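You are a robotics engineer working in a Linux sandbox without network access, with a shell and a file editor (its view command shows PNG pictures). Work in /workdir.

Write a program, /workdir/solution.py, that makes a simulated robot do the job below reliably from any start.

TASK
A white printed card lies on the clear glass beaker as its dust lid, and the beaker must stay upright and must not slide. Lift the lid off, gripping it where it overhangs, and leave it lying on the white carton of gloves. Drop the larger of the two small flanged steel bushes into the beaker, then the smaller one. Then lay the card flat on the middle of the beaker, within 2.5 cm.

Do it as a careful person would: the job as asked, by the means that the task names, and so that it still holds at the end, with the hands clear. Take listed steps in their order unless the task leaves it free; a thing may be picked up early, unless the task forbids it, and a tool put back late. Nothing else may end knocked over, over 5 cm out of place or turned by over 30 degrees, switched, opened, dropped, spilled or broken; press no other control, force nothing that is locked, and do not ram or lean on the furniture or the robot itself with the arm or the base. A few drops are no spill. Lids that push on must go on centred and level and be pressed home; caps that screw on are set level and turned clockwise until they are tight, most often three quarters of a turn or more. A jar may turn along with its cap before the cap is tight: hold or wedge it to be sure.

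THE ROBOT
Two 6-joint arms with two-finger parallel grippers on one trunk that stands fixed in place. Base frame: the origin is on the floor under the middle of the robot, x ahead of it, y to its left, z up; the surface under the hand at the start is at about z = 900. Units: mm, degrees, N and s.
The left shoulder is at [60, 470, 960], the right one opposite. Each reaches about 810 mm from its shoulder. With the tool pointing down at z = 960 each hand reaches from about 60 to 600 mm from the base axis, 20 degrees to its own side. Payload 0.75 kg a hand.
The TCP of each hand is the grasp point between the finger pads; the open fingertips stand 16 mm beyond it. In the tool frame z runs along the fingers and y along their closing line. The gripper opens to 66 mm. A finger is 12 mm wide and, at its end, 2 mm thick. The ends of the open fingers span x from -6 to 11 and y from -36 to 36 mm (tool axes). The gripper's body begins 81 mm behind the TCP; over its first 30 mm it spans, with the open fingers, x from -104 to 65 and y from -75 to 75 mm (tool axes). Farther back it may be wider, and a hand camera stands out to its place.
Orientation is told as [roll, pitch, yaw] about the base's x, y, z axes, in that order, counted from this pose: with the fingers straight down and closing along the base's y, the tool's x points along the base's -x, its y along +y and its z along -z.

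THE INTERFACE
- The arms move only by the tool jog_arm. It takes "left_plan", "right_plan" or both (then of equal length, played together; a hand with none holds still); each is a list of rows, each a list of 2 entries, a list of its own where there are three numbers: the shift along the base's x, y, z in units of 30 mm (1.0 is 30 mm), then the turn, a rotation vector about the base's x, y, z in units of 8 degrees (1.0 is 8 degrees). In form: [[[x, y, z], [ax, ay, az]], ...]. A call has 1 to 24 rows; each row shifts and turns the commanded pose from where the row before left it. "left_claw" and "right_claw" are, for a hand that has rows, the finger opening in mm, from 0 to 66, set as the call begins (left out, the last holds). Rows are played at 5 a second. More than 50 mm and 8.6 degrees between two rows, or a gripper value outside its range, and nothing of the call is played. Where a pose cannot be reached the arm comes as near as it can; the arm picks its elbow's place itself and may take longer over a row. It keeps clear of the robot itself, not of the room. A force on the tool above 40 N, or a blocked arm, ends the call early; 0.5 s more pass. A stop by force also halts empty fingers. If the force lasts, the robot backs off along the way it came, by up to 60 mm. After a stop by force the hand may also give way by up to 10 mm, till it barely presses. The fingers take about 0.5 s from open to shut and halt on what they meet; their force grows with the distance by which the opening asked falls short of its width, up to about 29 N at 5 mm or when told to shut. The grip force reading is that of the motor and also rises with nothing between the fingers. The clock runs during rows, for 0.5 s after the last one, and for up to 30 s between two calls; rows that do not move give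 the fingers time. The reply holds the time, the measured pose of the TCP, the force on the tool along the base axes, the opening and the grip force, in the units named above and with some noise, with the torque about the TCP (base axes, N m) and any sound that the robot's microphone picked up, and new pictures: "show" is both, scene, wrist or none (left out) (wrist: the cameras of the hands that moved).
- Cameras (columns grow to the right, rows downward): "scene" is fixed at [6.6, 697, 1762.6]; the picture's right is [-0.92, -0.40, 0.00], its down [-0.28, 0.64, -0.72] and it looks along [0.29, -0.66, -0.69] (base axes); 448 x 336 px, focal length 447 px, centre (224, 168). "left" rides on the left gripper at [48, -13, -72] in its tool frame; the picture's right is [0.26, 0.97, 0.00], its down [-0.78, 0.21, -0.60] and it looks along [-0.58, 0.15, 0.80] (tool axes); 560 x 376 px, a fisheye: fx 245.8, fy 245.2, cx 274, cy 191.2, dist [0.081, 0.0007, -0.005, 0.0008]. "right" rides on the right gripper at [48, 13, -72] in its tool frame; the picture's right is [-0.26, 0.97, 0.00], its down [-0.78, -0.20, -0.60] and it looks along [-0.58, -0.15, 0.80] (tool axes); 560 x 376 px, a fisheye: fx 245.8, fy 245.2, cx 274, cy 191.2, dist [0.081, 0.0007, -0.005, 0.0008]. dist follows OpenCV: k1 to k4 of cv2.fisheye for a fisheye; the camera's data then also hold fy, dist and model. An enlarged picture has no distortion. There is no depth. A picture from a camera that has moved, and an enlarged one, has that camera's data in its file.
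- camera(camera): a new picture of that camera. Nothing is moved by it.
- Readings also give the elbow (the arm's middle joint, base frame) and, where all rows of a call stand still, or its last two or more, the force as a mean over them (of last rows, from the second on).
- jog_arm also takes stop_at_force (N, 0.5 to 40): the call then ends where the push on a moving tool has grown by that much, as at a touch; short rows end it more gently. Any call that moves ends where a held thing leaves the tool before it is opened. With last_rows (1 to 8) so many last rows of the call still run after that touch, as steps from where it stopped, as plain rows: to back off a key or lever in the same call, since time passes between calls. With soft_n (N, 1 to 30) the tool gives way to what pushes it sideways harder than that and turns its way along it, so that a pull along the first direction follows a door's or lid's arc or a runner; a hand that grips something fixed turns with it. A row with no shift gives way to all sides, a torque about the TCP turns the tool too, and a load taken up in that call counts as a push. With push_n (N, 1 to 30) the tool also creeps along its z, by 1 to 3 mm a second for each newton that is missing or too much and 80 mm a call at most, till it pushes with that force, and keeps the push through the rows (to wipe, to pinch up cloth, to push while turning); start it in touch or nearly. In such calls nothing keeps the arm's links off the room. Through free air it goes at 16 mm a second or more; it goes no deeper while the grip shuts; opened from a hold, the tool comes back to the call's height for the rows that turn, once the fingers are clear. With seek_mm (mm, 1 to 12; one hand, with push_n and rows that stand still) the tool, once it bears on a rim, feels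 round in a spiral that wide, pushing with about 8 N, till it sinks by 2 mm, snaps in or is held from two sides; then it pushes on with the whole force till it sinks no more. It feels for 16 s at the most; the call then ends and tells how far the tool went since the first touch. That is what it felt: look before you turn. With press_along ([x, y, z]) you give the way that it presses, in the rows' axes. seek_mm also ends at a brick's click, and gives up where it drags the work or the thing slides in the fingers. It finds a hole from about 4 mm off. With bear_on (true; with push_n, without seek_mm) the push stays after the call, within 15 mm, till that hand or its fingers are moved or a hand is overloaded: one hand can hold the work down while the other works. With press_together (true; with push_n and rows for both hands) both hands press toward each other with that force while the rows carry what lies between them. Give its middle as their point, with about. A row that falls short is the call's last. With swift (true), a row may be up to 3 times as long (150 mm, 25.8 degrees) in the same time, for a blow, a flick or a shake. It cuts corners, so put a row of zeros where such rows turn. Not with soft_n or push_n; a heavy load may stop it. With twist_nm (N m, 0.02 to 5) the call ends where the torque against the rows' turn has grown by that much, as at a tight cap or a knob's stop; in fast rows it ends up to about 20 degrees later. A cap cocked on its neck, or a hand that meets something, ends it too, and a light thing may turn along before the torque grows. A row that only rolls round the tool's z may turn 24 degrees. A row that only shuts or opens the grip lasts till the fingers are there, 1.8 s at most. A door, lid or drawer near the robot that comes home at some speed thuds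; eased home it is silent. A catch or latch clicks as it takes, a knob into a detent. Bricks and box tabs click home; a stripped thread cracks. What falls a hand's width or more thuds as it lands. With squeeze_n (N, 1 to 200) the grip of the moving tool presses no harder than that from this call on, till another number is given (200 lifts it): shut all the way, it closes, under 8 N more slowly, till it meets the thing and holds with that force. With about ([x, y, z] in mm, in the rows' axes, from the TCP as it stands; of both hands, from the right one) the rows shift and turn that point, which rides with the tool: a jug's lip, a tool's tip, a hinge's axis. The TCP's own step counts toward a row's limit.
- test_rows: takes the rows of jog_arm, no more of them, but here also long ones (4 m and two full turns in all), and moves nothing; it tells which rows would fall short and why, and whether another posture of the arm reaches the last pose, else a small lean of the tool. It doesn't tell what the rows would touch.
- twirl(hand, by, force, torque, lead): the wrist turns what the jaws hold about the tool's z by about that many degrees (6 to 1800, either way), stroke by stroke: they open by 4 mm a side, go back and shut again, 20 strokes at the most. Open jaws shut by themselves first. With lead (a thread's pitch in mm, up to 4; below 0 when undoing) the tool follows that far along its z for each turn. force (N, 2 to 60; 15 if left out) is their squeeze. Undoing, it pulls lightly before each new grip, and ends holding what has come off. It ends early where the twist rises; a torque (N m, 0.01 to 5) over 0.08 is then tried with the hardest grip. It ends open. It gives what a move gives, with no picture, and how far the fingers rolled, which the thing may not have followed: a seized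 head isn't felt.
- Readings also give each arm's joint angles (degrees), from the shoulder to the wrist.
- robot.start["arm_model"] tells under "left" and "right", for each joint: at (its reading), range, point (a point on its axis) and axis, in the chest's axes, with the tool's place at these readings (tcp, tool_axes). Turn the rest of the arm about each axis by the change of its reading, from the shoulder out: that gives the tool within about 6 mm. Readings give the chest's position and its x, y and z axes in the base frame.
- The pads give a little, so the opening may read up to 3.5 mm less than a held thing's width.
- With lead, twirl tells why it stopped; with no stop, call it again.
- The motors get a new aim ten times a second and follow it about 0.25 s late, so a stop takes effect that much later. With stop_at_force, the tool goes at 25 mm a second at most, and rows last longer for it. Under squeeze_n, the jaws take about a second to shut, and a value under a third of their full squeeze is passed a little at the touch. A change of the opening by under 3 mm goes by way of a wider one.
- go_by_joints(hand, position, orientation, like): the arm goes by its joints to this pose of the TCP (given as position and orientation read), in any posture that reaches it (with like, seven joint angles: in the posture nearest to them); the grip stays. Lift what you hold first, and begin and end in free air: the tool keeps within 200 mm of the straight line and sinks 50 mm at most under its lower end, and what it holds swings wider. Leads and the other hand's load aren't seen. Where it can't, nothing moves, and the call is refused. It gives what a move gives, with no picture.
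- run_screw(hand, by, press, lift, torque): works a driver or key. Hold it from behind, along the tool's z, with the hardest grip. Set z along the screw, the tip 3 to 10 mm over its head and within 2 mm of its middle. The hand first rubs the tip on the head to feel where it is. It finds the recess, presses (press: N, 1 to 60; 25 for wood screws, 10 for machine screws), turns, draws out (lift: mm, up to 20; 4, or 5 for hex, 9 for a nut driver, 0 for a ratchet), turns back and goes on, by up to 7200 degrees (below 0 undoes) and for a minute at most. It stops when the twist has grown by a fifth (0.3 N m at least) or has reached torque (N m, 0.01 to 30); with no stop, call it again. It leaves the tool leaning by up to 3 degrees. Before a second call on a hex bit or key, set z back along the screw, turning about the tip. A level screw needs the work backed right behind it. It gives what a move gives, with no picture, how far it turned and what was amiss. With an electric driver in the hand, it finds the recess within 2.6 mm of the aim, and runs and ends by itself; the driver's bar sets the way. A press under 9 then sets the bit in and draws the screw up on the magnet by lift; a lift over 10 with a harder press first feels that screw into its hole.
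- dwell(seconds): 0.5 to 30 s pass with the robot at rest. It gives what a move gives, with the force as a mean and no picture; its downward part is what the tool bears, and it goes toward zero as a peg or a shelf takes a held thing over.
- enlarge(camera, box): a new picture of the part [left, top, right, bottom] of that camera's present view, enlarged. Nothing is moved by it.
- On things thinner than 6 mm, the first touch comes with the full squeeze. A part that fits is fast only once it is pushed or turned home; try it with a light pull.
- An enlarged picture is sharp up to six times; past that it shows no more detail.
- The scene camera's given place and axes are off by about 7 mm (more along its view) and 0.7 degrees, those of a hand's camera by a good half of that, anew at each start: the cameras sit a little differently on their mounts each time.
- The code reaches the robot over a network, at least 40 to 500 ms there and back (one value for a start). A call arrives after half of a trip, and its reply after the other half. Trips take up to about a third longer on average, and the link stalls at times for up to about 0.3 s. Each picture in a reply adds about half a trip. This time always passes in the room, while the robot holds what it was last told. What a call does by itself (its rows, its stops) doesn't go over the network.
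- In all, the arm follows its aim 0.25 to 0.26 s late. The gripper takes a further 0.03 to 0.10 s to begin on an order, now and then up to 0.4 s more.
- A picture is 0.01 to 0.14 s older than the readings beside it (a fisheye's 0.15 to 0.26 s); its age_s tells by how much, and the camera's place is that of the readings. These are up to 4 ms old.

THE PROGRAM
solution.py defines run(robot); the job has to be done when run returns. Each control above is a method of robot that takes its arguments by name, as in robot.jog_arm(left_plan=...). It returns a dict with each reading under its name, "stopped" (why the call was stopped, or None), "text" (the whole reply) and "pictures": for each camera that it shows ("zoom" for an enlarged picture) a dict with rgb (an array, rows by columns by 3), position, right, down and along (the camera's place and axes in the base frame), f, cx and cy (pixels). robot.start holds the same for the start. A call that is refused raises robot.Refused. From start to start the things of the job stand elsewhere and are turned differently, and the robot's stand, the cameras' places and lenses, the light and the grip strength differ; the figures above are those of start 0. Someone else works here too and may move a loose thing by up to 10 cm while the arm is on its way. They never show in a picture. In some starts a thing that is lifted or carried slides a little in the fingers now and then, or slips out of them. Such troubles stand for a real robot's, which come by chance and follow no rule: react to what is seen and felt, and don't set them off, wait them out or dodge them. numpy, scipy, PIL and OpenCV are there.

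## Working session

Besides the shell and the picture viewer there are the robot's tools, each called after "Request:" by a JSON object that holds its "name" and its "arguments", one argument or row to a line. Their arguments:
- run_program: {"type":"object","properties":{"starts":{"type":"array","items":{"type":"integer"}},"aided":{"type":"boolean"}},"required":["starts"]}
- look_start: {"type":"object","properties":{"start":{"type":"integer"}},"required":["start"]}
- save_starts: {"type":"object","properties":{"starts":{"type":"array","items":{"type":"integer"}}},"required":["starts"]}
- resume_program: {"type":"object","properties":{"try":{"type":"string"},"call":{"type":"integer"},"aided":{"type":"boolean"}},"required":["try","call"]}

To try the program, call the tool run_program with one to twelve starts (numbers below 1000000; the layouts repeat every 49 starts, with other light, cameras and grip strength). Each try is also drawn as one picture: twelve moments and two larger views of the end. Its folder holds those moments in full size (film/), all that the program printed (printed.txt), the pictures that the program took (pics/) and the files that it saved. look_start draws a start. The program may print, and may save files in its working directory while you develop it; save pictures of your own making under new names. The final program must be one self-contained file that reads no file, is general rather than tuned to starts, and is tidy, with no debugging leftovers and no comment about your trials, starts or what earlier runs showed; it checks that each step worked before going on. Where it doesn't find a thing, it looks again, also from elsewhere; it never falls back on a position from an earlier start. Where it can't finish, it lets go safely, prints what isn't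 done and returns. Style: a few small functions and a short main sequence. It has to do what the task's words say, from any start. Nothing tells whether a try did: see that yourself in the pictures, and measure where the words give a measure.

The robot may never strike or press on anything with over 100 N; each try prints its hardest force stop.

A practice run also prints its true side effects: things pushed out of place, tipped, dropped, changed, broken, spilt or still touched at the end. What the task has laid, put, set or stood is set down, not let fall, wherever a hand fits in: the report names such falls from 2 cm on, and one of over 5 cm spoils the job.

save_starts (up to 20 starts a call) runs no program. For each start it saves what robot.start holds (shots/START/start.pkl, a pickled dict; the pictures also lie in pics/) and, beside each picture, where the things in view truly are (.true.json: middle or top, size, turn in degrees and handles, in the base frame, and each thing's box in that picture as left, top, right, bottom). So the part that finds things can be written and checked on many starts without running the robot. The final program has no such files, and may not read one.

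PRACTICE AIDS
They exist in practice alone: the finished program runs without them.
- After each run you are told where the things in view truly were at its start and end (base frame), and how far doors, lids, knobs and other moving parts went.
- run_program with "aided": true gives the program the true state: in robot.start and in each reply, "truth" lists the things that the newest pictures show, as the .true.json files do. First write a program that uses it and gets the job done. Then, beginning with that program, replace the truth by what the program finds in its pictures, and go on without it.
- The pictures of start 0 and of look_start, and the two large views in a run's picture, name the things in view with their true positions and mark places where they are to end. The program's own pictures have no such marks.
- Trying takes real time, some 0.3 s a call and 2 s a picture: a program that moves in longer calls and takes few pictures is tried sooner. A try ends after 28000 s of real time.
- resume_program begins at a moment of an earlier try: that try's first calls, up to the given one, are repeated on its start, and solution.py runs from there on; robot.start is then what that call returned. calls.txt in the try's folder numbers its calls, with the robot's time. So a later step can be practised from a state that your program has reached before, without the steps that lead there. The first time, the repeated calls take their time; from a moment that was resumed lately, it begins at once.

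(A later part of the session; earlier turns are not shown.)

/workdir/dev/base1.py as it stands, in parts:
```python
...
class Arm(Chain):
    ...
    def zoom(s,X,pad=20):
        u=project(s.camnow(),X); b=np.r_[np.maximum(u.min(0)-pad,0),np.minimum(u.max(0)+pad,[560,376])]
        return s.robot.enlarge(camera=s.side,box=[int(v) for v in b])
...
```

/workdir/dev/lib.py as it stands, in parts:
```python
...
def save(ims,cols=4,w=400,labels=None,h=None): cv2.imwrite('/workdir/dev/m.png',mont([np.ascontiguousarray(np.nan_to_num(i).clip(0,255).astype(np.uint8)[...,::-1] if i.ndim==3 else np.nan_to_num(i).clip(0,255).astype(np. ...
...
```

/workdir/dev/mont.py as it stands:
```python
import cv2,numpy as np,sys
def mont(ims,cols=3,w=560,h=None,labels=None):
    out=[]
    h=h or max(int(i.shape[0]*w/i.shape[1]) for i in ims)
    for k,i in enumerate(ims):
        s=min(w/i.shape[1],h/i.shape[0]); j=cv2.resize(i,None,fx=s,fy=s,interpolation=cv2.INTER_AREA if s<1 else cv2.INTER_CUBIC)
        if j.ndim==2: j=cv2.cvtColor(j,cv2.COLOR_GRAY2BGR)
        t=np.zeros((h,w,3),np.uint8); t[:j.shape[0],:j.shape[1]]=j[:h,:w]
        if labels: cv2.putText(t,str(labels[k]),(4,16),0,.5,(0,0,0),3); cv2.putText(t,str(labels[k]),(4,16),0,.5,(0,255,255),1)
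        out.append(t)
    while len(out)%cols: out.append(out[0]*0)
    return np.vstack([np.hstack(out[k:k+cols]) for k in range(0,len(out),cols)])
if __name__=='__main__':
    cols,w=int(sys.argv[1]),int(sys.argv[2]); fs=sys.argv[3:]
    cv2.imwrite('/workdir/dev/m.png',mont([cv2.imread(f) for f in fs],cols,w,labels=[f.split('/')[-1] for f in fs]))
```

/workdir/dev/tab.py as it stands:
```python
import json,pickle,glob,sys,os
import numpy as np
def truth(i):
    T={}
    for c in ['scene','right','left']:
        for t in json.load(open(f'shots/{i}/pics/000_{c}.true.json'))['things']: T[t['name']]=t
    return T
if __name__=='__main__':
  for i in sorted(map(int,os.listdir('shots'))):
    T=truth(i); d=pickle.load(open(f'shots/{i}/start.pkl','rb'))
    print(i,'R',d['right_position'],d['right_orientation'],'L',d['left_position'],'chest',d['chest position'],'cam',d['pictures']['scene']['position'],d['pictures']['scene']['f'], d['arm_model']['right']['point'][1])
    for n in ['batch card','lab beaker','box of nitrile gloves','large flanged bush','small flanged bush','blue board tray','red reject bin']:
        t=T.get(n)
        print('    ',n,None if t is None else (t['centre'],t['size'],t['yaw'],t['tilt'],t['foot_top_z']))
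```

View /workdir/dev/m.png

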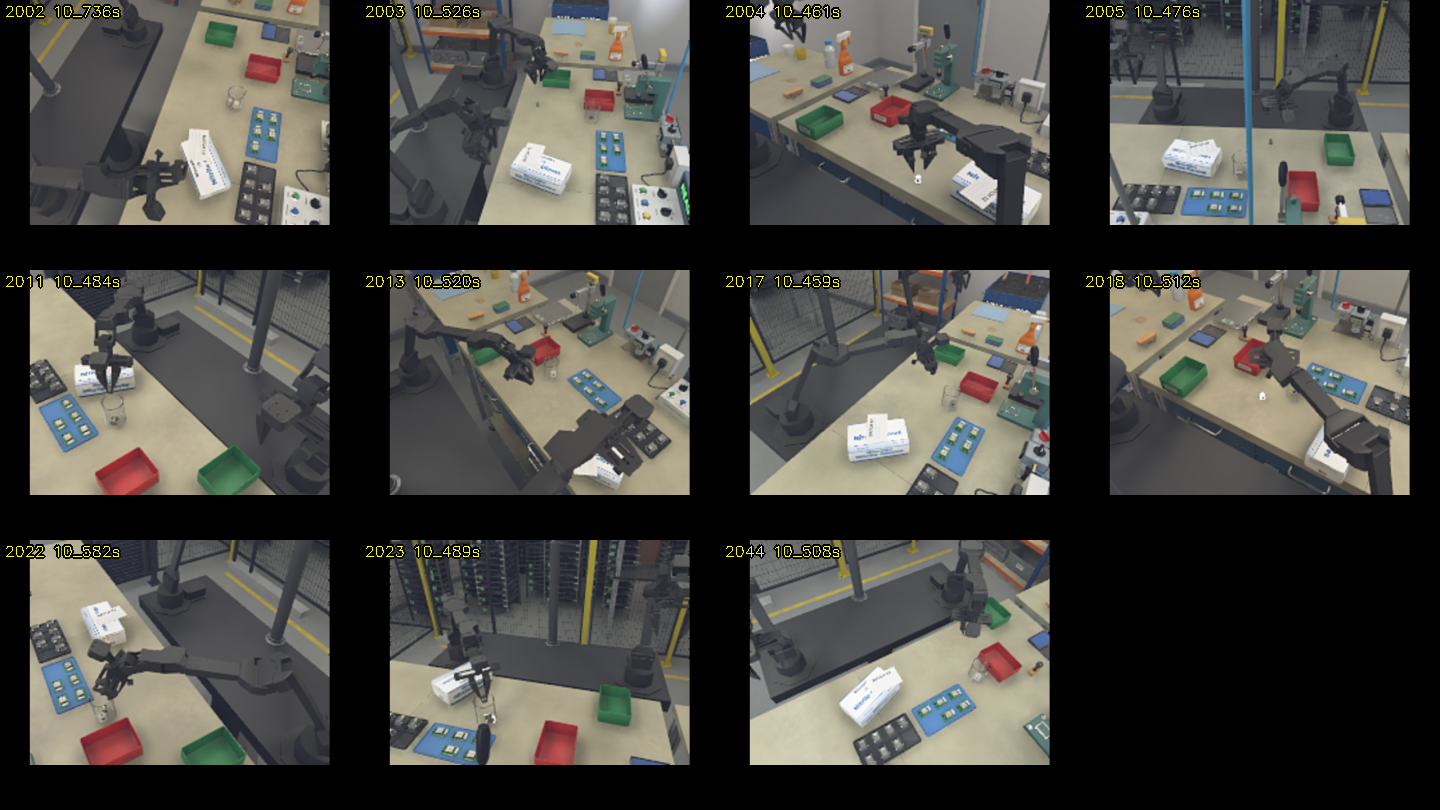

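```bash
cd /workdir/dev && python - <<'E'
from lib import *
ims,lab=[],[]
for s in (2011,2018,2023):
    f=sorted(glob.glob(f'/workdir/runs/023_start{s}/pics/*zoom.png'))[-5]
    ims.append(cv2.imread(f)[...,::-1]); lab.append(str(s))
save(ims,3,300,lab,240)
E
```

```text
(no output)
```

View /workdir/dev/m.png

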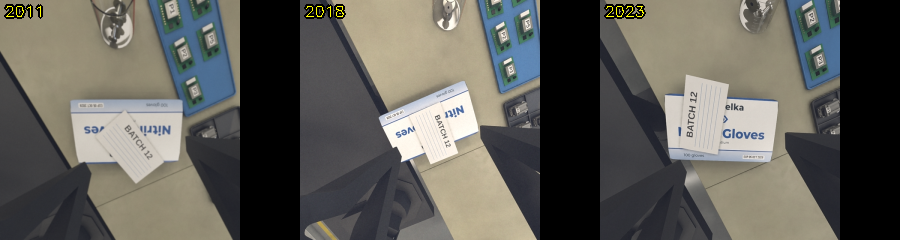

